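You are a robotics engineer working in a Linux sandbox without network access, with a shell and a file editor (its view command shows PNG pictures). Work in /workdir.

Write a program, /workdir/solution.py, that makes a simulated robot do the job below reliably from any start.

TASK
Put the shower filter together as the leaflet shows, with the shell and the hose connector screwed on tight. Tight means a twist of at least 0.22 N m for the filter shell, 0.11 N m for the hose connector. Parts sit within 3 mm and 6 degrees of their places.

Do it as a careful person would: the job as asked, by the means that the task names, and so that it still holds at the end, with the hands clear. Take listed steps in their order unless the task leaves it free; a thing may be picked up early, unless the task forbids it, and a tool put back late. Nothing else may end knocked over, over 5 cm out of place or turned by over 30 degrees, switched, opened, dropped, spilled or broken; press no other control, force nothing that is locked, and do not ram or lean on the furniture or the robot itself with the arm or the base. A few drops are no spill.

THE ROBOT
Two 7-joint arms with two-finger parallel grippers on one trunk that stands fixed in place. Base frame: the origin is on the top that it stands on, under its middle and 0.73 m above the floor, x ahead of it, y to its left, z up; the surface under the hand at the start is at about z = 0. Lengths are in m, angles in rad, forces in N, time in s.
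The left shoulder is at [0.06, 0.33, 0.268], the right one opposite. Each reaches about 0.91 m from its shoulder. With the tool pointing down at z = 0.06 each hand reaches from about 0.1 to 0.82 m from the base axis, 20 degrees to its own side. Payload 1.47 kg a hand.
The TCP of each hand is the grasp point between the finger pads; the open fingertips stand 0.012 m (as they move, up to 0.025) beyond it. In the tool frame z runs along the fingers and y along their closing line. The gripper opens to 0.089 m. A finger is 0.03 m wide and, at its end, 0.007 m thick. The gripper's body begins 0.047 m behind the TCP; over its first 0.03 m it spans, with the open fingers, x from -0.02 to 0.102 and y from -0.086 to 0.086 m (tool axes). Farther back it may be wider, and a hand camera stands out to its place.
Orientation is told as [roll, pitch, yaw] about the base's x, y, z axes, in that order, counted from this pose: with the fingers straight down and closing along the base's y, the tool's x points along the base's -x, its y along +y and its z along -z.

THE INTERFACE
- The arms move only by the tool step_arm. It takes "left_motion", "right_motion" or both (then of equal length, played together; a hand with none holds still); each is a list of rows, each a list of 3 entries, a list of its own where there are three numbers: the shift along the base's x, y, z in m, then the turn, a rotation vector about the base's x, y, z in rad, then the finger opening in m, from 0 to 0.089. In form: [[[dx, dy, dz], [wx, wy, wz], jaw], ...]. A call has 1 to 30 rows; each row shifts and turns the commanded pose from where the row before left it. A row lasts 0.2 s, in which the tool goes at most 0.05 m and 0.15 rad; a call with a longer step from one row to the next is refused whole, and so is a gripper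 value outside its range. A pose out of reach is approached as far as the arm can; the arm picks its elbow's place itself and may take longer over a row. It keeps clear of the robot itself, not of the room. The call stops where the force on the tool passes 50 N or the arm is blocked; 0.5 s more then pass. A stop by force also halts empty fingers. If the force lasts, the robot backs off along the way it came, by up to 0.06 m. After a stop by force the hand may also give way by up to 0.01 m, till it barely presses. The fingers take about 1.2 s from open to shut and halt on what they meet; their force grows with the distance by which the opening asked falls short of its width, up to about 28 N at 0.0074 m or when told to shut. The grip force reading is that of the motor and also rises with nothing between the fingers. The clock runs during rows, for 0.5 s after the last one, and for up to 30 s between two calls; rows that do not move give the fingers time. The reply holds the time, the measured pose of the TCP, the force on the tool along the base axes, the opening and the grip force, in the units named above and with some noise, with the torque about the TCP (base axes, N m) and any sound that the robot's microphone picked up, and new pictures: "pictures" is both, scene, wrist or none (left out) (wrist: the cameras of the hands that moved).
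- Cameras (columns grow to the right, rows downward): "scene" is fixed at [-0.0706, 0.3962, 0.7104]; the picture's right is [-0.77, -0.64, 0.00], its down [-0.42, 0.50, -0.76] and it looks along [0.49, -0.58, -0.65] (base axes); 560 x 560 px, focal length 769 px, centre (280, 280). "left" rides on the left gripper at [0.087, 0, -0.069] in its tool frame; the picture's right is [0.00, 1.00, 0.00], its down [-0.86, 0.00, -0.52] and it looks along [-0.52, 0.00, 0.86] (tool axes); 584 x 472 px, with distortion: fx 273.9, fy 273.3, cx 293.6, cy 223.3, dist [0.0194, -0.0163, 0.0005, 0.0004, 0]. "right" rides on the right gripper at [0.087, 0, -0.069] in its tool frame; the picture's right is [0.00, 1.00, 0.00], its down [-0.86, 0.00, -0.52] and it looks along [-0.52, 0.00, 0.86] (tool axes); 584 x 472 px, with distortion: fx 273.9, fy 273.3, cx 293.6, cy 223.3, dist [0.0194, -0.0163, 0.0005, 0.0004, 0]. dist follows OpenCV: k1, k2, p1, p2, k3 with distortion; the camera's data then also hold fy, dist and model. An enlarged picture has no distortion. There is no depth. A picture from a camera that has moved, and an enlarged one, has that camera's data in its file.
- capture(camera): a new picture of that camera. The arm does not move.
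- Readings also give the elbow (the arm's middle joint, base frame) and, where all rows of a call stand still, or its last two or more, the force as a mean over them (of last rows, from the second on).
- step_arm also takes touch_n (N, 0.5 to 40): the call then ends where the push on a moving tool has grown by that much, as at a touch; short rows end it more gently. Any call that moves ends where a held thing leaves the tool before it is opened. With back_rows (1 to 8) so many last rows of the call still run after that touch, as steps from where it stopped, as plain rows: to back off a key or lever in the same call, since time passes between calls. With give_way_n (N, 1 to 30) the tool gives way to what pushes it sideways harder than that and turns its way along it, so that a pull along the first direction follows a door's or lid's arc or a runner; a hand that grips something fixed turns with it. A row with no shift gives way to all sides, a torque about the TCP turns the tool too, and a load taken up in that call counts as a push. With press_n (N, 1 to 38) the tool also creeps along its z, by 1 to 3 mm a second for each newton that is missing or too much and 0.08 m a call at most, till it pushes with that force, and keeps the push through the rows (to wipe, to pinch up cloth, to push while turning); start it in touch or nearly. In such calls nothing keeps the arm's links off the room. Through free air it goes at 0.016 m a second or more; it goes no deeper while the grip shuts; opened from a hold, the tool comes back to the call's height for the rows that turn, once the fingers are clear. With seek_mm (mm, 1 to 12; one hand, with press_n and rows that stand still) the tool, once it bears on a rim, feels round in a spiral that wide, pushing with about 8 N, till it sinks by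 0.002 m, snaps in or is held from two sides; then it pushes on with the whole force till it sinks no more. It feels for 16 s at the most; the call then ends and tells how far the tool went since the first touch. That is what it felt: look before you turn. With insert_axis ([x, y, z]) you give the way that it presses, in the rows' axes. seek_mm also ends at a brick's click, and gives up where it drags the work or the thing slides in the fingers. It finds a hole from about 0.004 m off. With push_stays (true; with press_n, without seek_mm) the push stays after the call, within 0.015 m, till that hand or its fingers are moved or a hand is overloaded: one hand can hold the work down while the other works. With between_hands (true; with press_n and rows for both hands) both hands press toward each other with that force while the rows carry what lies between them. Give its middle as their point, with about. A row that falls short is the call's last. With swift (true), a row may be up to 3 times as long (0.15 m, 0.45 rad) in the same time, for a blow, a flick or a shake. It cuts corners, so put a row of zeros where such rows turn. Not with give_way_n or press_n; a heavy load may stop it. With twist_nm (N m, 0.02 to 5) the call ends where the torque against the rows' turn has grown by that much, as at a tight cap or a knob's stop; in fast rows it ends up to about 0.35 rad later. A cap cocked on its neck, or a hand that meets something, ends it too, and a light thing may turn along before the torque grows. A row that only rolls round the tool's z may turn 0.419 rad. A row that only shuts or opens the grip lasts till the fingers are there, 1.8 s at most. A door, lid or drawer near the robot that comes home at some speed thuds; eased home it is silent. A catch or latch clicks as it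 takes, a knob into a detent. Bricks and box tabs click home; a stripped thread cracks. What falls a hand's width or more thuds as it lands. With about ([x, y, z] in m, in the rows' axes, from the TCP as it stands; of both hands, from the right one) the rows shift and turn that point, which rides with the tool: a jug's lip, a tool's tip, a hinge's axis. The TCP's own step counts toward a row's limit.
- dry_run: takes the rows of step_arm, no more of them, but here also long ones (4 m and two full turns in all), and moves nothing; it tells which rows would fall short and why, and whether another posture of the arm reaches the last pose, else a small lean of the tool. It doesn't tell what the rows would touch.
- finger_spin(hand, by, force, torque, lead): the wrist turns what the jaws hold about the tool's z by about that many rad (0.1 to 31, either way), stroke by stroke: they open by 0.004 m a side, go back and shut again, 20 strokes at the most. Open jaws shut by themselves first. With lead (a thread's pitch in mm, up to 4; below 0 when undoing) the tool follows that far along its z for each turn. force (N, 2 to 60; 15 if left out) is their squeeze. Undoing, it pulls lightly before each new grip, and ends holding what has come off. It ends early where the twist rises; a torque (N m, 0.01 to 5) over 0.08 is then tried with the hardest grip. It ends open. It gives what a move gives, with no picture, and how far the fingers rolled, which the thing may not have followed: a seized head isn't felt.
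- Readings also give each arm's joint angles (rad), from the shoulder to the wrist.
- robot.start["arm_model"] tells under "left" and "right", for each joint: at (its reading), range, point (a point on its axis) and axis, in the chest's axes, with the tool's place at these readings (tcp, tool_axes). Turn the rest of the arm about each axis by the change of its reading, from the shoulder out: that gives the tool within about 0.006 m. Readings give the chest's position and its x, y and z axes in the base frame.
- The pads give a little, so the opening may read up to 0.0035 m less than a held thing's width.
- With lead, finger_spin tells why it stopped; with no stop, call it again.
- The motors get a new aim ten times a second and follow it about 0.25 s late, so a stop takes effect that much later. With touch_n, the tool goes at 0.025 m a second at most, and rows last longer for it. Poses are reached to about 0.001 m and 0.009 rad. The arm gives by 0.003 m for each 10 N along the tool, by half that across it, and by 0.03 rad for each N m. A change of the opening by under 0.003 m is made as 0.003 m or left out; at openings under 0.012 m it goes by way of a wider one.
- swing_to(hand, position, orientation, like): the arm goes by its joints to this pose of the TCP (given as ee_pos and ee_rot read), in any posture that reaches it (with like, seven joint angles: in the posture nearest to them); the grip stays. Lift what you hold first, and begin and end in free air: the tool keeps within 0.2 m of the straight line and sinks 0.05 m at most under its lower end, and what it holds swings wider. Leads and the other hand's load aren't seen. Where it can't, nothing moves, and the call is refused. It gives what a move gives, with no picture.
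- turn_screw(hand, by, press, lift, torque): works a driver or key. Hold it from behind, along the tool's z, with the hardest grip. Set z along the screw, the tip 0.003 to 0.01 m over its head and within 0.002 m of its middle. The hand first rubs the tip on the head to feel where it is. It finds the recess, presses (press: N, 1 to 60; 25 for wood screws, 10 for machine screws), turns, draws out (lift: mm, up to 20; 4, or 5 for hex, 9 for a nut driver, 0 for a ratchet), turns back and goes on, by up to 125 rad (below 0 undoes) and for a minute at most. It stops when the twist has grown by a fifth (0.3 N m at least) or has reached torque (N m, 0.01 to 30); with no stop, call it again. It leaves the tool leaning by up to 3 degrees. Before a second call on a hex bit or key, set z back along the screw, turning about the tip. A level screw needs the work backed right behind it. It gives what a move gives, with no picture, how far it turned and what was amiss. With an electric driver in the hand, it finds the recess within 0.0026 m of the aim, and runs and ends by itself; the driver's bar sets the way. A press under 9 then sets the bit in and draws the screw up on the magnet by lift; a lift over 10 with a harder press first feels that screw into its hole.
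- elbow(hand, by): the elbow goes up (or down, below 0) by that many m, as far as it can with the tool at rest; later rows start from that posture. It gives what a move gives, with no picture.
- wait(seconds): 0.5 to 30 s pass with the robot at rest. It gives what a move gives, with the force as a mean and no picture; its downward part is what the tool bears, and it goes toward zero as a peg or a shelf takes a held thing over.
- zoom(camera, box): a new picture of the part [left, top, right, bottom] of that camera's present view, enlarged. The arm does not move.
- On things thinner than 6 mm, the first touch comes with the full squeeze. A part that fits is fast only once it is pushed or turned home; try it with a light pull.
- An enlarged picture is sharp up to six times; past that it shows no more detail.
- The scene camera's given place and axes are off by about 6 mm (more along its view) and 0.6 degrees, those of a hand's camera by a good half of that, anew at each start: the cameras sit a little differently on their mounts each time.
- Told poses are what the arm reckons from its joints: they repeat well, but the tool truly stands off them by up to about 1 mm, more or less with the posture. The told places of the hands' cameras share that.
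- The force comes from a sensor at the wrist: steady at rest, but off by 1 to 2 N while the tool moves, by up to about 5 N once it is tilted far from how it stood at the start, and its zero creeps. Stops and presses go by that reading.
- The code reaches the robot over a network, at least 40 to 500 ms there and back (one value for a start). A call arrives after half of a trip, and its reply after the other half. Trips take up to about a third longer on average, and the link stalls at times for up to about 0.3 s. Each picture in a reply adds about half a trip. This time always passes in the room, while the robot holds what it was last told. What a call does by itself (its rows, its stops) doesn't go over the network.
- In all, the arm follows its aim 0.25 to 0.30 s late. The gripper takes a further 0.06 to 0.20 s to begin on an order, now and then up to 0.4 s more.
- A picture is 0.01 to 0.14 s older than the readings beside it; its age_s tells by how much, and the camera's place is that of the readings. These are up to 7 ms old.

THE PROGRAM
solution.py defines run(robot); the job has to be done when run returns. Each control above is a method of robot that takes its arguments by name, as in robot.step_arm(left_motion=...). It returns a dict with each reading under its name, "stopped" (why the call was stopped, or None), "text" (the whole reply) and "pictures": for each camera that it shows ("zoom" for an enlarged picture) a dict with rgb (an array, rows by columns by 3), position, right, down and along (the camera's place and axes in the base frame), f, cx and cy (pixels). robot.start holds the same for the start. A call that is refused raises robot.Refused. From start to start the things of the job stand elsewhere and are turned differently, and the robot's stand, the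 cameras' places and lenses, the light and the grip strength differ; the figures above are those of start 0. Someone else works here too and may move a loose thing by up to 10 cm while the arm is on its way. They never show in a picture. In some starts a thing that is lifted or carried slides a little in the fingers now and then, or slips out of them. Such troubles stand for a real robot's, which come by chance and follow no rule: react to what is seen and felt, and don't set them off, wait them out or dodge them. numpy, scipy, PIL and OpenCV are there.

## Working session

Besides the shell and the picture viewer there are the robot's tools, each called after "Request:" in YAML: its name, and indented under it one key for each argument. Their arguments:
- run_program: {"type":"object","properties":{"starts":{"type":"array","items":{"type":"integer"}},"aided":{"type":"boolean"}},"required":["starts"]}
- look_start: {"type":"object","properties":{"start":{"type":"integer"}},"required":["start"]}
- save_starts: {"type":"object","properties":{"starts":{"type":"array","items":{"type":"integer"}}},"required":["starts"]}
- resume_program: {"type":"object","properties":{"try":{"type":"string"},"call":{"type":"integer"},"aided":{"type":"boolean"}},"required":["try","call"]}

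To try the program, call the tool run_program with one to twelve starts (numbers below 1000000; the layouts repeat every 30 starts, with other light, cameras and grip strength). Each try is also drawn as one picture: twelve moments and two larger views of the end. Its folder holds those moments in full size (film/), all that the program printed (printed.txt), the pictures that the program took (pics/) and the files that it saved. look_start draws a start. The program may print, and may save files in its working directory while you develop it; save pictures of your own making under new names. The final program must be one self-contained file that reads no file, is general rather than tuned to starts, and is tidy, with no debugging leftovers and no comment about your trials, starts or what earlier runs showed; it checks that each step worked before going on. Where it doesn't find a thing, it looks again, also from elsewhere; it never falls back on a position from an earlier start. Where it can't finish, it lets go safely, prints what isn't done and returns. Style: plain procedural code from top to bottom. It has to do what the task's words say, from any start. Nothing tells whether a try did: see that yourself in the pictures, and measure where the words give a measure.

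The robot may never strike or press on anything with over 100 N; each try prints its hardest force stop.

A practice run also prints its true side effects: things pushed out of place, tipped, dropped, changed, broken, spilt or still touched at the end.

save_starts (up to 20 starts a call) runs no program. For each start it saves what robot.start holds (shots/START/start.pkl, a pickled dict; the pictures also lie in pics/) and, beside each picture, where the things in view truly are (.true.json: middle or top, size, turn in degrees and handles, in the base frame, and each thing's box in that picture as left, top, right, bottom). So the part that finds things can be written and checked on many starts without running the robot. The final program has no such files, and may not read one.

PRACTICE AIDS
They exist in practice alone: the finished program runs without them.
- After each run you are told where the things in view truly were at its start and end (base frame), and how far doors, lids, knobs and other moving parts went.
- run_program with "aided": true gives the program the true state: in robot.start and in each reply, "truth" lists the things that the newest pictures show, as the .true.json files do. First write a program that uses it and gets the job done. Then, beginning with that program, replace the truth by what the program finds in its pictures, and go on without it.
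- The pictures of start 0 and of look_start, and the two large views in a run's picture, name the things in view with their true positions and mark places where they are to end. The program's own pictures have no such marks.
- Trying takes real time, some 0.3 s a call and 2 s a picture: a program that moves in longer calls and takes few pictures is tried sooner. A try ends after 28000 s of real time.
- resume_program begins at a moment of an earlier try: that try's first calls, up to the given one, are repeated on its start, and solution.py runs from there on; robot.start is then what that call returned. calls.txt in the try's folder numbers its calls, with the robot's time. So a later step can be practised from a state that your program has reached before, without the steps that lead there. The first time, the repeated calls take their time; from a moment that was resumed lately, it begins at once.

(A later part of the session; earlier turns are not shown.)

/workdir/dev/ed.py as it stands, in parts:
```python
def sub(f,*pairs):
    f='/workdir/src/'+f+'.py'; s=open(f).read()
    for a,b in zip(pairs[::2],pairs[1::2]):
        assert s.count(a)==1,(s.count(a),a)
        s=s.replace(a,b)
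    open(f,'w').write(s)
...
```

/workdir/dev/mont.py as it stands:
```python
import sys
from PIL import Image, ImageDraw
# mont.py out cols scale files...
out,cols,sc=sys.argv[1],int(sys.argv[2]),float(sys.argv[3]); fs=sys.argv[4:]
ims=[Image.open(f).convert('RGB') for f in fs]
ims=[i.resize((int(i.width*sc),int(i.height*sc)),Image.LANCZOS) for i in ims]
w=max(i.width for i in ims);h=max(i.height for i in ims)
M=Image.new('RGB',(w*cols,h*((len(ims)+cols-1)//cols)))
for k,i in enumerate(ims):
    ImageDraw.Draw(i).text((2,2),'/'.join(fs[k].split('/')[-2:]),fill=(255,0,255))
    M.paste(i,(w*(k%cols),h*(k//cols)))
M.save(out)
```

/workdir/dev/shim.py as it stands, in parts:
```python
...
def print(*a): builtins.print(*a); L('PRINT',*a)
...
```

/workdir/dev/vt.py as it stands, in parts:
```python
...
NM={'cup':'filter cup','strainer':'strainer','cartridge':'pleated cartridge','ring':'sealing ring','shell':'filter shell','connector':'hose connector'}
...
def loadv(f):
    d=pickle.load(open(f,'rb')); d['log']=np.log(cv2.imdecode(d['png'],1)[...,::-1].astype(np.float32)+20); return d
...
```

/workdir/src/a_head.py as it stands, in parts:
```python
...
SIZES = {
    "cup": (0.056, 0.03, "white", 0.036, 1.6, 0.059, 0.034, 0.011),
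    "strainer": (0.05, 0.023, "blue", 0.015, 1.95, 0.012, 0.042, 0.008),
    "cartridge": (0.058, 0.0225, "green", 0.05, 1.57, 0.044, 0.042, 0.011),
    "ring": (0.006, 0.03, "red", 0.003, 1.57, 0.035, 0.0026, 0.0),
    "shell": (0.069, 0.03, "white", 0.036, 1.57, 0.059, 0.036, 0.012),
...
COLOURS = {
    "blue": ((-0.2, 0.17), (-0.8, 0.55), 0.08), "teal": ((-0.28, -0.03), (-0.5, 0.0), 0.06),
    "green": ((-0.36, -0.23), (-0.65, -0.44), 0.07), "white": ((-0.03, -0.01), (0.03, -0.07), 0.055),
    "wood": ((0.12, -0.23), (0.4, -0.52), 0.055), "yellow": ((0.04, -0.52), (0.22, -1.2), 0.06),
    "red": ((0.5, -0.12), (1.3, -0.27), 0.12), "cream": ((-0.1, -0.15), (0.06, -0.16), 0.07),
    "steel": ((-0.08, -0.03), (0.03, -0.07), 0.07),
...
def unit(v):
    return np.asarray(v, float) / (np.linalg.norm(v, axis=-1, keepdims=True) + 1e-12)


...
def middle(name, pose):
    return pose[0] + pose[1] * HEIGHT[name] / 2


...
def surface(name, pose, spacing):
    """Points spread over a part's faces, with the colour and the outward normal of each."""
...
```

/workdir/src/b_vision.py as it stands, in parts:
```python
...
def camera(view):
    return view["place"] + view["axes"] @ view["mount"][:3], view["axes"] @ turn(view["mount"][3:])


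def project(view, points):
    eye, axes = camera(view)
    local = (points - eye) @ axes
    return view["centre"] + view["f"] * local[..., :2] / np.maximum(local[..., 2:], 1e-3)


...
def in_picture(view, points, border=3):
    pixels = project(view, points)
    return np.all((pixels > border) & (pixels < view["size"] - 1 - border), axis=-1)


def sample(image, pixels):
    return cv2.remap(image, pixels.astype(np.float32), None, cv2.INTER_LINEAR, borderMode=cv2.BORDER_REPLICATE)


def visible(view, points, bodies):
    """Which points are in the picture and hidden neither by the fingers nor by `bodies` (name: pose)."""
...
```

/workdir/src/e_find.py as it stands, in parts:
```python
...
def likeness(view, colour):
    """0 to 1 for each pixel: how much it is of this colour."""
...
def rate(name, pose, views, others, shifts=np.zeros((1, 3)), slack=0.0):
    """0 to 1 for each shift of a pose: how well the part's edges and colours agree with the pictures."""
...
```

```bash
cd /workdir && cat dev/shim.py dev/ed.py dev/fake.py dev/vt.py dev/lg dev/mk.sh dev/res.py
```

```text
# ======== development shim
import builtins, functools, pickle, time, traceback, os
NM={'cup':'filter cup','strainer':'strainer','cartridge':'pleated cartridge','ring':'sealing ring','shell':'filter shell','connector':'hose connector'}
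D=SimpleNamespace(T={},depth=0,t=0,n=0,job=None,calls=0,views=[])
def L(*a):
    with open('log.txt','a') as f: builtins.print('%4d %3.0f'%(D.calls,D.t),' '*D.depth+' '.join(str(x) for x in a),file=f)
def F(v,k=1000,n=1): return '['+' '.join('%.*f'%(n,x*k) for x in v)+']'
def print(*a): builtins.print(*a); L('PRINT',*a)
def TR(n):
    x=D.T.get(NM[n.split()[0]])
    return '%s%s y%d t%d'%(n[:4],F(x['centre'],n=0),x['yaw'],x['tilt']) if x else ''
class Logged:
    def __init__(s,r): s.r=r; s.start=r.start; s.Refused=r.Refused
    def __getattr__(s,name):
        def call(**k):
            try: r=getattr(s.r,name)(**k)
            except s.r.Refused as e: D.calls+=1; L('REFUSED',name,str(e)[:200]); raise
            D.t=r.get('t',D.t); D.calls+=1; t=r.get('truth')
            if t: D.T.update({x['name']:x for x in (t if isinstance(t,list) else t['things'])})
            if name in('zoom','capture'): return r
            h=k.get('hand') or ('left' if 'left_motion' in k else 'right')
            ex=[l[:260] for l in r['text'].split('\n') if not l.startswith(('t:','left_','right_','chest','left joints','right joints'))]
            ex=[e.split('; the commanded pose')[0].replace('the force on the tool changed by as much as was asked','TOUCH') for e in ex]
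            op=' '.join('%s=%.2g'%(a[:5],b) for a,b in k.items() if a.endswith(('_n','_nm','_mm')))
            j=D.job; tr=[TR(n) for n in ORDER[j.stage:][:1]+['cup']] if j and (op or r[h+'_grasp_force']>5) else []
            L('.'+name[:5],h[0],op,F(r[h+'_ee_pos']),F(r[h+'_ee_rot'],1,2),'F'+F(r[h+'_wrist_force'],1),'M'+F(r[h+'_moment'],1,2),'w%.1f g%.0f'%(r[h+'_gripper_width']*1000,r[h+'_grasp_force']),*tr,*ex)
            return r
        return call
def traced(name):
    f=globals()[name]
    def g(*a,**k):
        L(name,*[x if isinstance(x,str) else '%.3g'%x for x in a if isinstance(x,(str,float,int))]); D.depth+=1; t=time.process_time()
        if name in SNAP: pickle.dump({k:{a:b for a,b in v.items() if a!='pictures'} if k=='reply' else v for k,v in vars(D.job).items() if k!='robot'},open('job_%d_%s.pkl'%(D.calls,name),'wb'))
        try: r=f(*a,**k)
        finally: D.depth-=1
        if isinstance(r,(float,np.floating)) or r is False or time.process_time()-t>4 and name in('travel','free_grasps','find_parts'): L(name,'->',r if np.isscalar(r) else '','cpu %.1f'%(time.process_time()-t))
        return r
    globals()[name]=g
SNAP=('add_part','tighten','run_down','seat_ring','let_go','take','put_on')
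for n in 'survey calibrate take set_down put_on press_home press_on seat_ring run_down tighten add_part let_go check_hold examine travel find_parts free_grasps'.split(): traced(n)
def PS(name,pose):
    x=D.T.get(NM[name.split()[0]]); base=name.split()[0]
    return F(pose[0])+' tilt %.1f'%np.degrees(angle(pose[1],UP))+(' err'+F(middle(base,pose)-x['centre'])+' t%d'%x['tilt'] if x else '')
def draw(view,bodies,tag,others={}):
    im=(np.exp(view['log'])-19.5).clip(0,255).astype(np.uint8)[...,::-1].copy()
    D.n+=1; fn='v%04d_%d_%s'%(D.calls,D.n,tag.replace(' ','_'))
    pickle.dump(dict({k:view[k] for k in('size','f','centre','place','axes','tool','jaw')},mount=view['mount'].copy(),png=cv2.imencode('.png',im)[1],bodies=bodies,others=others,truth=dict(D.T)),open(fn+'.pkl','wb'))
    for n,p in bodies.items():
        for u in seen_edges(n,p,view,{**others,**bodies},0.003)[1]: cv2.circle(im,(int(u[0]*16),int(u[1]*16)),16,(255,0,255),-1,cv2.LINE_AA,4)
    cv2.imwrite(fn+'.jpg',im)
_refine,_search,_find_parts,_new_job,_run,_calibrate=refine,search,find_parts,new_job,run,calibrate
def refine(job,name,poses,views,reach):
    r,p=_refine(job,name,poses,views,reach); L('SEE',name,'%.2f'%r,len(views),PS(name,p))
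    for v in views: draw(v,{name:p},name,besides(job,name))
    return r,p
def search(name,poses,views,others,reach,*a):
    r,p=_search(name,poses,views,others,reach,*a)
    if reach==0.003:
        L('HELD',name,'%.2f'%r,PS(name,p),'d'+F((p[0]-poses[0][0])@views[0]['tool'][1]),'was',PS(name,poses[0])); draw(views[0],{name:p},'held '+name)
    return r,p
def find_parts(job,views,found):
    _find_parts(job,views,found)
    for n,p in found.items(): L('FOUND',n,PS(n,p))
    for v in views: draw(v,found,'survey')
def calibrate(job,hand):
    _calibrate(job,hand); L('MOUNT',F(job.mount[hand]),*[n+PS(n,p) for n,p in job.parts.items()][:0])
def new_job(robot):
    D.job=_new_job(robot); return D.job
def run(robot):
    try: MAIN(Logged(robot))
    except Exception: L(traceback.format_exc()); raise
    finally: L('END cpu %.0f'%time.process_time())
MAIN=_run
def sub(f,*pairs):
    f='/workdir/src/'+f+'.py'; s=open(f).read()
    for a,b in zip(pairs[::2],pairs[1::2]):
        assert s.count(a)==1,(s.count(a),a)
        s=s.replace(a,b)
    open(f,'w').write(s)
def func(f,name,new):
    import re
    f='/workdir/src/'+f+'.py'; s=open(f).read()
    i=s.index('def '+name+'('); m=re.search(r'\n\n\n|\n*\Z',s[i:])
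    s=s[:i]+new.strip('\n')+s[i+m.start():] if new else s[:i]+s[i+m.end():]
    open(f,'w').write(s)
exec(open('/workdir/dev/vt.py').read())
def truth_job(s):
    vs,T,st=start_views(s)
    job = SimpleNamespace(reply=dict(st), parts={n:tpose(T,n) for n in NM}, boxes={}, arm={h: load_arm(st, h) for h in SIDE}, mount={h: np.zeros(6) for h in SIDE},
                          held=dict.fromkeys(SIDE), jaw=dict.fromkeys(SIDE, 0.089),stage=0,surveys=0)
    b=T['teal work board']; R=turn(UP*np.radians(b['yaw']+90)); job.board=np.array(b['centre'])*[1,1,0],R
    job.boxes['rails']=job.board[0]+R@RAILS[0],R,RAILS[1]
    b=T['shower filter leaflet']; R=turn(UP*np.radians(b['yaw']+90)); job.leaflet=np.array(b['centre'])*[1,1,0]-R[:,0]*0.0965,R
    if 'face cloth' in T: job.boxes['cloth']=np.array(T['face cloth']['centre'])*[1,1,0]+[.01,0,0],np.eye(3),np.array([.06,.125,.05])
    job.aim = {h: tool_of(job, h) for h in SIDE}
    return job
def setq(job,h,q):
    p,R=forward(job.arm[h],q[None])[:2]; job.reply.update({h+'_joint angles':list(q),h+'_ee_pos':p[0],h+'_ee_rot':Rotation.from_matrix(R[0]@TOOL_DOWN).as_euler('xyz')}); job.aim[h]=p[0],R[0]
def swing(job,h,q,depth=0): setq(job,h,q); LEGS.append(job.aim[h][0])
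LEGS=[]
import pickle,glob,sys,time
for f in sorted(glob.glob('/workdir/src/[a-z]_*.py')): exec(compile(open(f).read(),f,'exec'))
np.set_printoptions(precision=2,suppress=True,linewidth=170)
NM={'cup':'filter cup','strainer':'strainer','cartridge':'pleated cartridge','ring':'sealing ring','shell':'filter shell','connector':'hose connector'}
def tdict(t):
    if not t: return {}
    return {x['name']:x for x in (t if isinstance(t,list) else t['things'])}
def draw(view,bodies,others={}):
    im=(np.exp(view['log'])-20).clip(0,255).astype(np.uint8)[...,::-1].copy()
    for n,p in bodies.items():
        for u in seen_edges(n,p,view,{**others,**bodies},0.002)[1]: cv2.circle(im,(int(u[0]*16),int(u[1]*16)),14,(255,0,255),-1,cv2.LINE_AA,4)
    return im
def mont(ims,cols,sc,out='/tmp/a.png'):
    ims=[cv2.resize(i,(int(584*sc),int(474*sc)),interpolation=cv2.INTER_AREA) for i in ims]
    while len(ims)%cols: ims.append(ims[0]*0)
    cv2.imwrite(out,np.vstack([np.hstack(ims[i:i+cols]) for i in range(0,len(ims),cols)]))
import json
def start_views(s):
    st=pickle.load(open(f'/workdir/shots/{s}/start.pkl','rb')); T={}; out=[]
    for c in ('scene','left','right'): T.update(tdict(json.load(open(f'/workdir/shots/{s}/pics/000_{c}.true.json'))))
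    for h in ('left','right'):
        job=SimpleNamespace(reply=st); out.append(make_view(st['pictures'][h],tool_of(job,h),0.089,np.zeros(6)))
    return out,T,st
def tpose(T,n): return np.array(T[NM[n]]['centre'])-UP*HEIGHT[n]/2,UP
def loadv(f):
    d=pickle.load(open(f,'rb')); d['log']=np.log(cv2.imdecode(d['png'],1)[...,::-1].astype(np.float32)+20); return d
def loadjob(f):
    job=SimpleNamespace(**pickle.load(open(f,'rb'))); return job
#!/bin/bash
# lg run [from] [to]: the log without plain moves
awk -v a=${2:-0} -v b=${3:-99999} '$1>=a && $1<=b' /workdir/runs/$1/log.txt | grep -v "\.swing.*g[0-4]$\| travel [lr]\|free_grasps [lr]\|examine\|check_hold\|\.step_ .  .*g[0-4]$" | sed 's/stopped in row/row/; s/ (right hand)//; s/ (left hand)//; s/-\?0\.00 -\?0\.00 //; s/  */ /g' | cut -c1-${W:-210}
#!/bin/bash
cd /workdir; cat src/[a-z]_*.py dev/shim.py "$@" > solution.py; python -m py_compile solution.py
# res.py jobfile [code]: solution.py that goes on from a saved job
import sys,base64,subprocess
b=base64.b64encode(open(sys.argv[1],'rb').read())
code=sys.argv[2] if len(sys.argv)>2 else "for name in ORDER[job.stage:]: add_part(job,name)"
if code.endswith('.py'): code=open(code).read()
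open('/tmp/res.py','w').write(f'''
import base64
CODE={code!r}
def MAIN(robot):
    job=D.job=SimpleNamespace(**dict(dict(done=False),**pickle.loads(base64.b64decode({b!r}))),robot=robot); D.calls={int(sys.argv[1].split('job_')[1].split('_')[0])}
    job.reply=robot.wait(seconds=0.5)
    exec(CODE,globals()|dict(job=job,robot=robot))
''')
subprocess.run(['dev/mk.sh','/tmp/res.py'])
```

```bash
cd /workdir && W=170 dev/lg 033_start12 0 60 | head -50; grep -h MOUNT runs/03[0-3]_*/log.txt; ls runs | tail -20; df -h /workdir | tail -1; du -sh runs
```

```text
 0 0 let_go
 4 4 survey
 12 14 find_parts
 12 14 find_parts -> cpu 18.4
 12 14 FOUND shell [366.8 -183.5 10.1] tilt 0.3 err[1.7 4.5 -0.4] t0
 12 14 FOUND cartridge [439.8 70.4 11.0] tilt 3.6 err[-3.4 -3.0 1.0] t0
 12 14 FOUND cup [371.3 -325.3 5.4] tilt 14.5 err[-0.4 -0.1 4.5] t0
 12 14 FOUND ring [255.3 -164.7 19.1] tilt 4.5 err[-1.5 4.2 2.0] t0
 12 14 FOUND strainer [200.3 -5.4 10.1] tilt 1.2 err[-3.4 -3.0 0.1] t0
 12 14 FOUND connector [369.8 -37.7 15.2] tilt 20.5 err[3.4 4.3 3.5] t0
 12 14 calibrate right
 13 36 travel -> True cpu 13.1
 15 39 SEE ring 0.84 1 [260.5 -171.5 23.3] tilt 3.6 err[3.5 -2.7 6.3] t0
 17 43 SEE ring 0.82 1 [260.0 -167.1 24.4] tilt 1.2 err[3.1 1.8 7.4] t0
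 19 46 SEE ring 0.85 1 [258.2 -165.6 24.0] tilt 1.3 err[1.2 3.5 7.0] t0
 21 49 SEE ring 0.58 1 [255.3 -171.0 18.6] tilt 5.6 err[-1.4 -1.9 1.5] t0
 23 52 SEE ring 0.67 1 [252.9 -173.2 19.1] tilt 5.6 err[-4.1 -3.9 2.1] t0
 25 54 SEE ring 0.84 1 [252.8 -170.7 24.1] tilt 1.1 err[-4.3 -1.7 7.1] t0
 25 54 MOUNT [1.2 2.3 3.8 0.3 5.3 5.9]
 25 54 add_part strainer
 25 54 take cup
 28 60 SEE cup 0.77 1 [376.9 -319.5 0.0] tilt 0.0 err[1.9 -0.5 0.0] t0
 29 60 SEE shell 0.00 1 [368.3 -184.9 10.0] tilt 0.0 err[3.3 3.1 -0.5] t0
 31 67 .step_ r touch=4 [377.0 -319.9 44.1] [-0.26] F[0.2 0.2 0.2] M[-0.03 0.02 0.00] w73.0 g0 stra[204 -2 35] y-15 t0 cup[375 -319 28] y33 t0
 32 69 .step_ r [377.0 -319.8 44.3] [-0.26] F[0.2 0.2 0.6] M[0.01 0.03 0.00] w58.9 g27 stra[204 -2 35] y-15 t0 cup[375 -319 28] y33 t0
 33 71 .step_ r [377.0 -319.4 93.4] [-0.26] F[-0.1 0.0 -1.4] M[0.00 -0.02 0.01] w58.9 g28 stra[204 -2 35] y-15 t0 cup[375 -319 77] y33 t0
 34 71 HELD cup 0.68 [375.1 -318.5 55.2] tilt 0.1 err[0.1 0.5 6.2] t0 d[1.9 0.1 -6.1] was [376.9 -319.1 49.1] tilt 0.0 err[1.9 -0.1 0.1] t0
 34 71 set_down right
 35 75 .swing r [376.9 -319.8 179.9] [-0.26] F[0.3 0.3 -1.4] M[-0.05 0.05 0.00] w58.9 g27 stra[204 -2 35] y-15 t0 cup[375 -319 164] y33 t0
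 36 77 .swing r [339.2 -134.7 180.1] [-0.02 -0.04 -0.40] F[0.1 0.2 -1.3] M[-0.03 0.02 0.00] w58.9 g27 stra[204 -2 35] y-15 t0 cup[338 -134 164] y25 t3
 37 78 .swing r [301.6 50.4 180.1] [0.01 0.01 -0.52] F[0.2 0.1 -1.4] M[-0.02 0.02 0.01] w58.9 g27 stra[204 -2 35] y-15 t0 cup[299 52 164] y18 t0
 38 80 .swing r [301.7 49.9 98.0] [0.01 0.01 -0.52] F[0.0 0.1 -1.2] M[-0.02 0.00 0.01] w58.9 g26 stra[204 -2 35] y-15 t0 cup[299 51 82] y18 t0
 39 85 .step_ r touch=2.5 [301.6 49.4 59.8] [0.01 0.01 -0.52] F[0.1 0.2 -1.2] M[-0.05 0.01 0.01] w58.9 g26 stra[204 -2 35] y-15 t0 cup[299 51 38] y20 t0 row 21: TOUCH
 42 88 SEE cup 0.80 1 [301.3 50.2 10.0] tilt 0.0 err[1.3 -1.8 0.0] t0
 42 88 take strainer
 45 94 SEE strainer 0.68 1 [205.9 -3.3 10.0] tilt 0.0 err[1.9 -1.3 0.0] t0
 46 94 SEE cup 0.73 1 [305.6 53.0 10.0] tilt 0.0 err[5.6 1.0 0.0] t0
 48 101 .step_ r touch=4 [205.9 -3.3 69.0] [-0.52] F[0.0 0.2 0.1] M[-0.04 0.00 0.01] w25.9 g0 stra[204 -2 35] y-15 t0 cup[300 52 38] y20 t0
 49 103 .step_ r [205.8 -3.5 68.7] [-0.52] F[-0.1 0.2 0.1] M[-0.03 0.01 0.01] w12.2 g28 stra[204 -2 35] y-15 t0 cup[300 52 38] y20 t0
 50 106 .step_ r [205.6 -3.7 118.3] [-0.52] F[0.1 0.1 -0.1] M[-0.01 0.01 0.01] w12.2 g28 stra[204 -2 85] y-15 t0 cup[300 52 38] y20 t0
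 51 106 HELD strainer 0.43 [204.3 -2.9 63.3] tilt 3.1 err[1.6 -1.4 3.3] t0 d[1.5 -0.2 -3.7] was [205.7 -3.5 59.6] tilt 0.0 err[1.7 -1.5 -0.4] t0
 51 106 put_on right strainer
 52 109 .swing r [314.3 -126.9 129.5] [0.00 -0.02 -0.52] F[-0.1 0.1 -0.1] M[-0.02 -0.02 0.01] w12.2 g28 stra[313 -126 96] y-15 t1 cup[300 52 38] y20 t0
 53 111 .swing r [347.9 27.5 141.0] [0.00 -0.06 -0.53] F[-0.1 0.2 0.1] M[-0.04 -0.02 0.01] w11.5 g28 stra[347 28 105] y-18 t1 cup[300 52 38] y20 t0
 54 111 HELD strainer 0.61 [347.8 27.5 86.1] tilt 1.7 err[0.1 -0.1 6.1] t1 d[1.6 -0.4 -0.2] was [349.4 27.0 86.0] tilt 0.1 err[2.4 -1.0 6.0] t1
 55 111 SEE cup 0.52 1 [305.5 54.6 14.4] tilt 10.4 err[1.0 0.4 4.0] t0
 55 111 SEE cup 0.79 1 [299.5 51.6 10.0] tilt 0.0 err[-0.5 -0.4 -0.0] t0
 56 116 .step_ r [301.4 50.5 141.2] [0.00 -0.03 -0.52] F[-0.1 0.3 0.0] M[-0.04 -0.02 0.00] w11.5 g28 stra[299 52 105] y-18 t0 cup[300 52 38] y20 t0
 57 122 .step_ r touch=2.5 [301.5 51.0 95.4] [0.00 -0.03 -0.52] F[-0.2 0.0 0.8] M[-0.04 -0.03 0.00] w11.5 g28 stra[300 52 59] y-18 t0 cup[300 52 38] y20 t0 row 25: TOUCH
 59 126 press_home strainer
  25  55 MOUNT [-2.7 -3.5 -0.2 5.5 0.1 -4.6]
 431 895   MOUNT [-2.1 4.2 -5.5 -3.5 -0.4 -7.9]
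  25  65 MOUNT [-0.7 1.7 -0.5 0.8 0.9 4.1]
  39  96   MOUNT [3.2 -1.5 1.7 0.0 2.4 1.4]
  33  52 MOUNT [-2.1 -1.3 0.9 4.4 4.6 4.4]
  60 110   MOUNT [0.8 1.0 -1.3 -2.0 0.6 -0.4]
  25  54 MOUNT [1.2 2.3 3.8 0.3 5.3 5.9]
  25  53 MOUNT [-0.6 3.6 1.0 -0.8 2.4 -3.1]
  38  79   MOUNT [-0.9 0.2 0.7 1.6 6.6 0.9]
  25  38 MOUNT [-0.6 2.2 1.5 -0.9 0.5 -4.0]
  38  61   MOUNT [2.1 -2.3 -1.6 3.2 6.8 -2.3]
  25  39 MOUNT [2.2 -3.4 -7.0 -0.6 5.1 -2.4]
  38  63   MOUNT [-0.9 0.7 -0.5 -1.8 -1.8 -3.4]
  26  56 MOUNT [-2.9 -2.7 4.5 0.1 -1.5 6.0]
  25  55 MOUNT [0.9 -1.9 -11.8 3.3 1.0 5.6]
  25  33 MOUNT [-0.7 0.3 -4.4 -1.0 1.3 2.1]
 107 193   MOUNT [1.3 4.3 -9.5 -4.3 -2.1 -6.6]
  25  34 MOUNT [-4.3 1.2 3.2 4.0 4.8 -2.9]
025_start24
026_start24
027_start24
028_start24
029_start24
030_start24
031_start24
032_start24
033_start0
033_start10
033_start11
033_start12
033_start13
033_start3
033_start4
033_start5
033_start6
033_start7
033_start8
033_start9
/dev/vda        252G  3.3G   78G   4% /
1.8G	runs
```

```bash
cd /workdir && ls runs/033_start13 | grep -E "v007[0-9]|v009[0-4]"; W=170 dev/lg 033_start13 60 100 | head -50
```

```text
v0071_25_cartridge.jpg
v0071_25_cartridge.pkl
v0074_26_cartridge.jpg
v0074_26_cartridge.pkl
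v0074_27_cartridge.jpg
v0074_27_cartridge.pkl
v0090_32_cartridge.jpg
v0090_32_cartridge.pkl
v0093_33_cartridge.jpg
v0093_33_cartridge.pkl
v0093_34_cartridge.jpg
v0093_34_cartridge.pkl
v0094_35_shell.jpg
v0094_35_shell.pkl
v0094_36_connector.jpg
v0094_36_connector.pkl
 62 128 SEE strainer 0.63 2 [289.8 1.3 34.4] tilt 0.0 err[-0.1 -0.7 0.4] t0
 62 128 press_on strainer 0 12 0.074
 64 132 .step_ r [290.0 1.5 133.7] [2.54] F[0.5 -0.2 -0.3] M[0.03 0.08 0.01] w0.0 g18 stra[290 2 59] y-158 t0 cup[290 2 38] y46 t0
 65 134 .step_ r touch=3 [289.7 1.3 114.1] [2.54] F[0.0 0.1 0.1] M[-0.02 -0.01 0.01] w0.0 g18 stra[290 2 59] y-158 t0 cup[290 2 38] y46 t0
 66 137 .step_ r touch=4 [289.9 2.0 108.2] [2.54] F[0.2 -0.2 0.5] M[0.02 0.04 0.01] w0.0 g18 stra[290 2 59] y-158 t0 cup[290 2 38] y46 t0 row 10: TOUCH
 67 140 .step_ r press=12 [291.0 3.2 107.9] [2.54] F[-0.8 -2.6 11.1] M[-0.07 0.02 0.01] w0.0 g22 stra[290 3 59] y-158 t0 cup[290 2 38] y46 t0
 67 140 press_on -> -0.0008999984199133809 cpu 0.0
 68 142 .step_ r [289.6 1.8 141.8] [2.54] F[-0.1 0.0 0.1] M[-0.01 -0.01 0.01] w0.0 g18 cart[451 -106 39] y10 t0 cup[290 2 38] y46 t0
 68 142 add_part cartridge
 68 142 take cartridge
 71 146 SEE cartridge 0.22 1 [450.9 -106.0 10.0] tilt 0.0 err[-0.1 -0.0 -0.0] t0
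 74 152 SEE cartridge 0.23 2 [450.9 -106.0 10.0] tilt 0.0 err[-0.1 0.0 -0.0] t0
 74 152 PRINT Trying again: the cartridge is not where it was seen.
 74 152 let_go
 78 157 survey
 86 167 find_parts
 86 167 find_parts -> cpu 13.7
 86 167 FOUND shell [350.9 -202.4 10.4] tilt 0.8 err[0.3 0.4 -0.1] t0
 86 167 FOUND cup with strainer [290.1 2.5 10.1] tilt 0.3 err[0.1 0.4 0.1] t0
 86 167 FOUND cartridge [450.9 -103.2 10.2] tilt 1.6 err[-0.3 2.0 0.2] t0
 86 167 FOUND ring [264.7 -124.7 17.1] tilt 0.7 err[-0.4 0.3 0.1] t0
 86 167 FOUND connector [429.9 -4.1 10.4] tilt 1.7 err[0.6 0.3 -0.1] t0
 86 167 add_part cartridge
 86 167 take cartridge
 90 190 SEE cartridge 0.23 1 [450.7 -106.3 10.0] tilt 0.0 err[-0.3 -0.3 -0.0] t0
 93 194 SEE cartridge 0.29 2 [427.9 -105.3 17.3] tilt 24.8 err[-11.0 0.1 4.6] t0
 94 194 SEE shell 0.50 1 [350.5 -203.4 10.0] tilt 0.0 err[-0.5 -0.4 -0.5] t0
 94 194 SEE connector 0.53 1 [428.6 -3.5 10.0] tilt 0.0 err[-0.4 0.5 -0.5] t0
 98 205 .step_ r touch=4 [450.4 -106.6 67.3] [0.30 0.32 0.73] F[0.1 -0.2 -0.5] M[0.03 0.05 -0.01] w58.1 g0 cart[451 -106 39] y10 t0 cup[290 2 38] y46 t0
 99 207 .step_ r [452.3 -106.0 70.1] [0.30 0.31 0.73] F[0.8 -0.4 4.8] M[-0.01 -0.05 -0.02] w48.0 g24 cart[449 -102 40] y13 t5 cup[290 2 38] y46 t0
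 99 207 PRINT Trying again: the fingers did not close on the cartridge.
 99 207 let_go
```

```bash
cd /workdir && python dev/mont.py /tmp/a.png 3 0.8 runs/033_start13/v0071*.jpg runs/033_start13/v0074_27*.jpg runs/033_start13/v0094_35*.jpg
```

```text
(no output)
```

View /tmp/a.png

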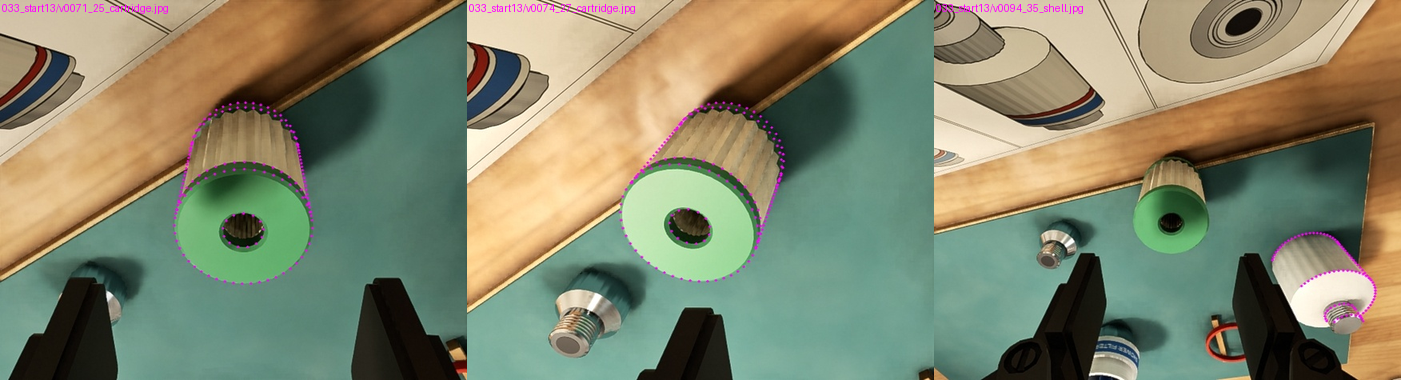

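```bash
cd /workdir && cat > dev/colstat.py <<'E'
exec(open('/workdir/dev/vt.py').read())
out=[]
for f in sorted(sum([glob.glob(p) for p in sys.argv[1:]],[])):
    if 'survey' in f: continue
    v=loadv(f)
    for n,p in v['bodies'].items():
        x=v['truth'].get(NM[n.split()[0]])
        if not x or np.linalg.norm(middle(n.split()[0],p)-x['centre'])>0.003 or not in_picture(v,middle(n,p)): continue
        pts,cols,outw=surface(n,p,0.004)
        cols[(cols=='steel')&(outw[:,2]<0.45)]=''
        seen=((unit(camera(v)[0]-pts)*outw).sum(1)>0.3)&(cols!='')
        seen[seen]=visible(v,pts[seen],{**v['others'],n:p})
        sm=cv2.GaussianBlur(v['log'],(0,0),0.8)
        r=rate(n,p,[v],v['others'])[0]
        for c in set(cols[seen]):
            px=project(v,pts[seen&(cols==c)]); s=sample(sm,px[None])[0]
            if len(s)>8: out.append((f,n,c,s[:,[0,2]]-s[:,1:2],sample(likeness(v,c),px[None]).mean(),r))
pickle.dump(out,open('/tmp/col.pkl','wb'))
E
time python dev/colstat.py 'runs/033_*/v*.pkl' 'runs/02*/v*.pkl' 'runs/032*/v*.pkl'; python - <<'E'
import pickle,numpy as np,cv2
exec(open('/workdir/dev/vt.py').read())
o=pickle.load(open('/tmp/col.pkl','rb'))
im=np.full((900,1300,3),255,np.uint8); P=lambda p:(int(520+p[0]*500),int(400-p[1]*500))
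C=dict(blue=(255,0,0),green=(0,160,0),white=(120,120,120),red=(0,0,255),cream=(0,160,255),steel=(255,0,255))
for f,n,c,s,l,r in o: cv2.circle(im,P(np.median(s,0)),2,C[c],-1)
for c,(a,b,w) in COLOURS.items():
    cv2.line(im,P(a),P(b),(0,0,0),1); [cv2.circle(im,P(q),int(1.7*w*500),C.get(c,(0,0,0)),1) for q in (a,b)]; cv2.putText(im,c,P(b),0,0.5,(0,0,0))
cv2.imwrite('/tmp/a.png',im)
for c in C: print(c,np.percentile([x[4] for x in o if x[2]==c],[0,2,10,50]))
for n in SIZES: 
    v=[x[5] for x in o if x[1]==n]
    if v: print(n,len(v),np.percentile(v,[0,2,10,50]))
E
```

```text
blue [0.49 0.57 0.7  0.89]
green [0.31 0.37 0.54 0.91]
white [0.35 0.45 0.68 0.97]
red [0.02 0.85 0.91 0.97]
cream [0.13 0.19 0.57 0.9 ]
steel [0.59 0.6  0.67 0.87]
cup 123 [0.35 0.46 0.55 0.67]
strainer 240 [0.32 0.38 0.49 0.61]
cartridge 205 [0.2  0.22 0.41 0.6 ]
ring 171 [0.58 0.65 0.7  0.78]
shell 218 [0.2  0.45 0.63 0.75]
connector 222 [0.22 0.27 0.3  0.47]
cup with strainer 72 [0.34 0.37 0.48 0.61]
cup with cartridge 251 [0.28 0.29 0.4  0.55]
cup with ring 66 [0.2  0.2  0.21 0.69]
cup with shell 77 [0.44 0.61 0.78 0.8 ]
real	2m2.322s
user	1m58.392s
sys	0m1.104s
```

View /tmp/a.png

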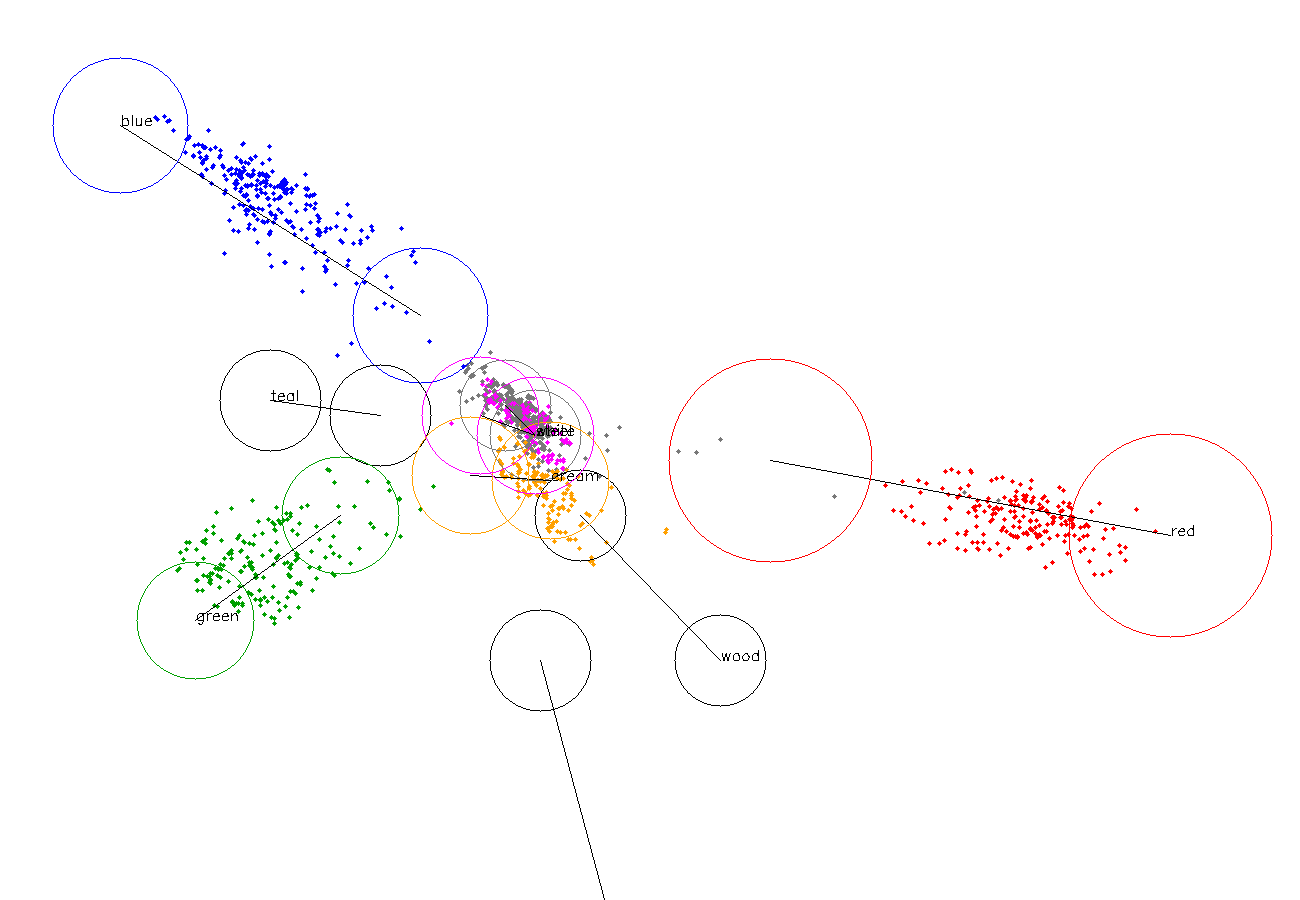

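```bash
cd /workdir && python - <<'E'
exec(open('dev/ed.py').read())
sub('a_head','"cream": ((-0.1, -0.15), (0.06, -0.16), 0.07)','"cream": ((-0.04, -0.12), (0.15, -0.3), 0.07)','"green": ((-0.36, -0.23), (-0.65, -0.44), 0.07)','"green": ((-0.29, -0.22), (-0.63, -0.39), 0.07)','"blue": ((-0.2, 0.17), (-0.8, 0.55), 0.08)','"blue": ((-0.22, 0.2), (-0.74, 0.55), 0.08)')
import pickle
o=pickle.load(open('/tmp/col.pkl','rb'))
seen=set()
for f,n,c,s,l,r in sorted(o,key=lambda x:x[5]):
    k=(f.split('/')[1],n)
    if r<0.34 and k not in seen: seen.add(k); print(f,'%.2f'%r,[(x[2],round(float(x[4]),2)) for x in o if x[0]==f])
E
```

```text
runs/033_start8/v0107_40_shell.pkl 0.20 [(np.str_('white'), 0.79)]
runs/033_start13/v0074_27_cartridge.pkl 0.20 [(np.str_('cream'), 0.24), (np.str_('green'), 0.33)]
runs/028_start24/v0128_4_cup_with_ring.pkl 0.20 [(np.str_('white'), 0.92), (np.str_('green'), 0.93), (np.str_('red'), 0.02)]
runs/029_start24/v0128_4_cup_with_ring.pkl 0.21 [(np.str_('white'), 0.94), (np.str_('green'), 0.94), (np.str_('red'), 0.02)]
runs/023_start0/v0280_75_connector.pkl 0.22 [(np.str_('steel'), 0.76)]
runs/033_start0/v0392_121_connector.pkl 0.26 [(np.str_('steel'), 0.59)]
runs/033_start13/v0222_78_cup_with_cartridge.pkl 0.28 [(np.str_('white'), 0.49), (np.str_('cream'), 0.21), (np.str_('green'), 0.86)]
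runs/033_start11/v0089_30_strainer.pkl 0.32 [(np.str_('blue'), 0.62), (np.str_('white'), 0.35)]
runs/033_start8/v0075_25_cartridge.pkl 0.32 [(np.str_('cream'), 0.18), (np.str_('green'), 0.94)]
runs/033_start10/v0073_25_cartridge.pkl 0.32 [(np.str_('cream'), 0.41), (np.str_('green'), 0.45)]
```

```bash
cd /workdir && grep -n "add_part connector" runs/033_start0/log.txt | head -3; W=200 dev/lg 033_start0 300 400 | cut -c1-200 | sed 's/cup\[.*t[0-9]*//' | tail -62
```

```text
348: 228 510 add_part connector
502: 325 681 add_part connector
658: 418 859 add_part connector
 325 681 find_parts -> cpu 15.2
 325 681 FOUND cup with shell [277.5 1.6 10.1] tilt 0.3 err[-0.3 -0.5 0.1] t0
 325 681 FOUND connector [348.8 -71.0 29.5] tilt 109.5 err[0.3 -1.5 0.6] t109
 325 681 add_part connector
 325 681 take connector
 327 702 travel -> False cpu 0.0
 329 707 SEE connector 0.32 1 [348.6 -70.2 26.8] tilt 105.5 err[0.5 -0.5 -0.9] t109
 332 712 SEE connector 0.36 2 [348.5 -70.3 25.1] tilt 104.8 err[0.4 -0.6 -2.3] t109
 333 712 SEE cup with shell 0.81 1 [277.4 2.1 10.0] tilt 0.0 err[-0.6 0.1 -0.0] t0
 333 712 travel -> False cpu 0.0
 335 718 .step_ r touch=4 [359.7 -70.2 45.0] [0.00 0.63 0.05] F[2.0 -0.6 0.7] M[0.07 0.16 -0.05] w44.4 g0 conn[365 -69 23] y122 t109 
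 336 719 .step_ r [360.0 -70.2 45.3] [0.00 0.63 0.05] F[2.0 -0.7 1.4] M[0.10 0.18 -0.06] w30.0 g28 conn[365 -69 23] y123 t109 
 337 722 .step_ r [359.8 -69.8 94.7] [0.00 0.63 0.05] F[1.8 -0.4 0.1] M[0.05 0.16 -0.02] w30.0 g28 conn[365 -69 73] y123 t109 
 338 722 HELD connector 0.41 [350.0 -70.2 73.6] tilt 106.3 err[1.8 -0.4 -4.3] t109 d[-1.9 -0.3 -0.2] was [348.3 -69.9 74.5] tilt 104.8 err[0.2 -0.2 -2.9] t109
 338 722 set_down right
 339 724 .swing r [361.7 -67.3 99.8] [0.00 0.68 -0.01] F[1.8 -0.1 0.2] M[0.02 0.13 0.01] w30.0 g28 conn[366 -67 78] y123 t112 
 340 731 .step_ r touch=2.5 [361.8 -67.3 46.1] [0.00 0.68 -0.01] F[1.6 -0.2 1.1] M[0.02 0.12 0.02] w30.0 g28 conn[366 -67 24] y123 t112 
 343 734 SEE connector 0.34 1 [349.0 -69.1 23.8] tilt 105.0 err[0.9 -0.3 -3.8] t109
 346 740 SEE connector 0.34 2 [348.9 -68.5 27.0] tilt 106.4 err[0.7 -0.2 -0.9] t109
 346 740 take connector
 347 741 travel -> False cpu 0.0
 349 742 SEE connector 0.29 1 [348.8 -68.4 25.6] tilt 105.7 err[0.7 -0.2 -2.2] t109
 352 747 SEE connector 0.35 2 [348.6 -69.3 24.1] tilt 104.1 err[0.6 -0.6 -3.2] t109
 353 747 SEE cup with shell 0.82 1 [277.5 2.3 10.0] tilt 0.0 err[-0.5 0.3 -0.0] t0
 353 747 travel -> False cpu 0.0
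 355 753 .step_ r touch=4 [359.2 -69.2 42.9] [-0.01 0.62 0.04] F[1.6 -0.1 0.6] M[0.02 0.13 0.01] w43.5 g0 conn[365 -68 23] y117 t109 
 356 755 .step_ r [358.9 -68.7 43.0] [-0.01 0.62 0.04] F[1.6 -0.5 0.7] M[0.04 0.12 -0.01] w29.5 g28 conn[365 -68 23] y116 t109 
 357 757 .step_ r [359.2 -68.6 93.0] [-0.01 0.62 0.04] F[1.4 -0.2 -0.2] M[0.02 0.14 -0.01] w29.5 g28 conn[365 -68 73] y116 t109 
 358 757 HELD connector 0.38 [351.0 -69.2 73.6] tilt 106.5 err[2.7 -0.5 -4.4] t109 d[-2.0 -0.1 -0.8] was [348.9 -69.2 74.1] tilt 104.1 err[0.9 -0.5 -3.2] t109
 358 757 set_down right
 359 759 .swing r [360.6 -68.0 98.7] [0.00 0.66 0.01] F[1.8 0.1 0.1] M[-0.01 0.16 0.02] w29.5 g28 conn[366 -68 79] y116 t111 
 360 766 .step_ r touch=2.5 [360.5 -68.1 44.0] [0.00 0.66 0.01] F[1.7 -0.5 0.3] M[0.06 0.12 -0.03] w29.5 g28 conn[366 -68 24] y116 t111 
 363 769 SEE connector 0.31 1 [349.3 -68.2 24.0] tilt 106.4 err[1.1 0.1 -3.9] t109
 366 773 SEE connector 0.38 2 [349.5 -66.7 24.0] tilt 105.0 err[1.4 0.8 -3.6] t109
 366 773 take connector
 367 775 travel -> False cpu 0.0
 369 776 SEE connector 0.26 1 [349.1 -67.3 23.7] tilt 104.5 err[1.1 0.4 -3.7] t109
 372 781 SEE connector 0.34 2 [349.1 -66.6 23.9] tilt 104.5 err[1.1 0.8 -3.5] t109
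 373 781 SEE cup with shell 0.81 1 [277.4 2.0 10.0] tilt 0.0 err[-0.6 -0.0 -0.0] t0
 373 781 travel -> False cpu 0.0
 375 787 .step_ r touch=4 [359.9 -67.3 42.6] [0.00 0.62 -0.03] F[1.9 -0.1 0.7] M[0.02 0.17 0.00] w43.5 g0 conn[365 -68 23] y113 t109 
 376 788 .step_ r [360.0 -67.4 42.7] [0.00 0.62 -0.03] F[1.9 0.1 0.5] M[0.00 0.19 0.01] w29.5 g28 conn[365 -67 23] y113 t109 
 377 791 .step_ r [359.7 -67.3 92.3] [0.00 0.62 -0.03] F[1.9 0.0 0.0] M[0.00 0.18 0.02] w29.5 g28 conn[365 -67 73] y113 t109 
 378 791 HELD connector 0.42 [350.6 -66.8 73.4] tilt 107.1 err[2.3 -0.3 -4.7] t109 d[-1.5 -0.3 -1.0] was [348.8 -66.5 73.5] tilt 104.5 err[0.8 -0.1 -3.9] t109
 378 791 set_down right
 379 793 .swing r [361.1 -68.2 97.8] [-0.00 0.65 -0.00] F[2.0 0.0 0.3] M[0.01 0.17 0.01] w29.5 g28 conn[366 -68 78] y116 t111 
 380 799 .step_ r touch=2.5 [361.4 -68.5 44.0] [-0.00 0.65 -0.00] F[2.0 0.0 0.2] M[0.00 0.17 0.02] w29.5 g28 conn[366 -68 24] y116 t111 
 383 802 SEE connector 0.35 1 [349.7 -68.9 24.0] tilt 106.0 err[0.5 -0.6 -3.8] t109
 386 807 SEE connector 0.41 2 [349.7 -69.4 23.7] tilt 104.2 err[0.7 -0.7 -3.6] t109
 386 807 take connector
 387 808 travel -> False cpu 0.0
 389 810 SEE connector 0.32 1 [349.4 -69.2 23.0] tilt 104.0 err[0.4 -1.0 -4.2] t109
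 392 814 SEE connector 0.28 2 [349.5 -68.5 27.4] tilt 107.8 err[0.2 -0.6 -0.9] t109
 393 814 SEE cup with shell 0.80 1 [277.4 2.2 10.0] tilt 0.0 err[-0.6 0.2 -0.0] t0
 393 814 travel -> False cpu 0.0
 395 821 .step_ r touch=4 [361.9 -68.9 45.7] [0.01 0.68 -0.00] F[2.1 -0.3 1.2] M[0.04 0.13 -0.02] w43.5 g0 conn[366 -68 23] y113 t109 
 396 823 .step_ r [362.2 -69.1 46.0] [0.01 0.68 -0.00] F[2.0 -0.4 1.0] M[0.04 0.14 -0.02] w29.5 g28 conn[366 -68 23] y113 t109 
 397 825 .step_ r [362.3 -69.3 95.7] [-0.00 0.68 -0.01] F[1.6 -0.1 -0.1] M[0.01 0.15 -0.01] w29.5 g28 conn[366 -69 73] y113 t109 
 398 825 HELD connector 0.46 [350.5 -69.1 75.3] tilt 107.2 err[1.2 -0.3 -2.9] t109 d[-1.9 -0.3 0.8] was [349.6 -68.8 77.1] tilt 108.0 err[0.2 0.0 -1.3] t109
 398 825 set_down right
 399 827 .swing r [364.4 -67.6 99.7] [0.00 0.71 0.00] F[1.6 -0.4 -0.1] M[0.05 0.15 -0.03] w29.5 g28 conn[367 -67 77] y115 t110 
 400 834 .step_ r touch=2.5 [364.1 -67.9 46.4] [0.00 0.71 0.00] F[1.6 -0.1 1.0] M[0.02 0.10 0.00] w29.5 g27 conn[367 -68 24] y115 t110  row 27: TOUCH
```

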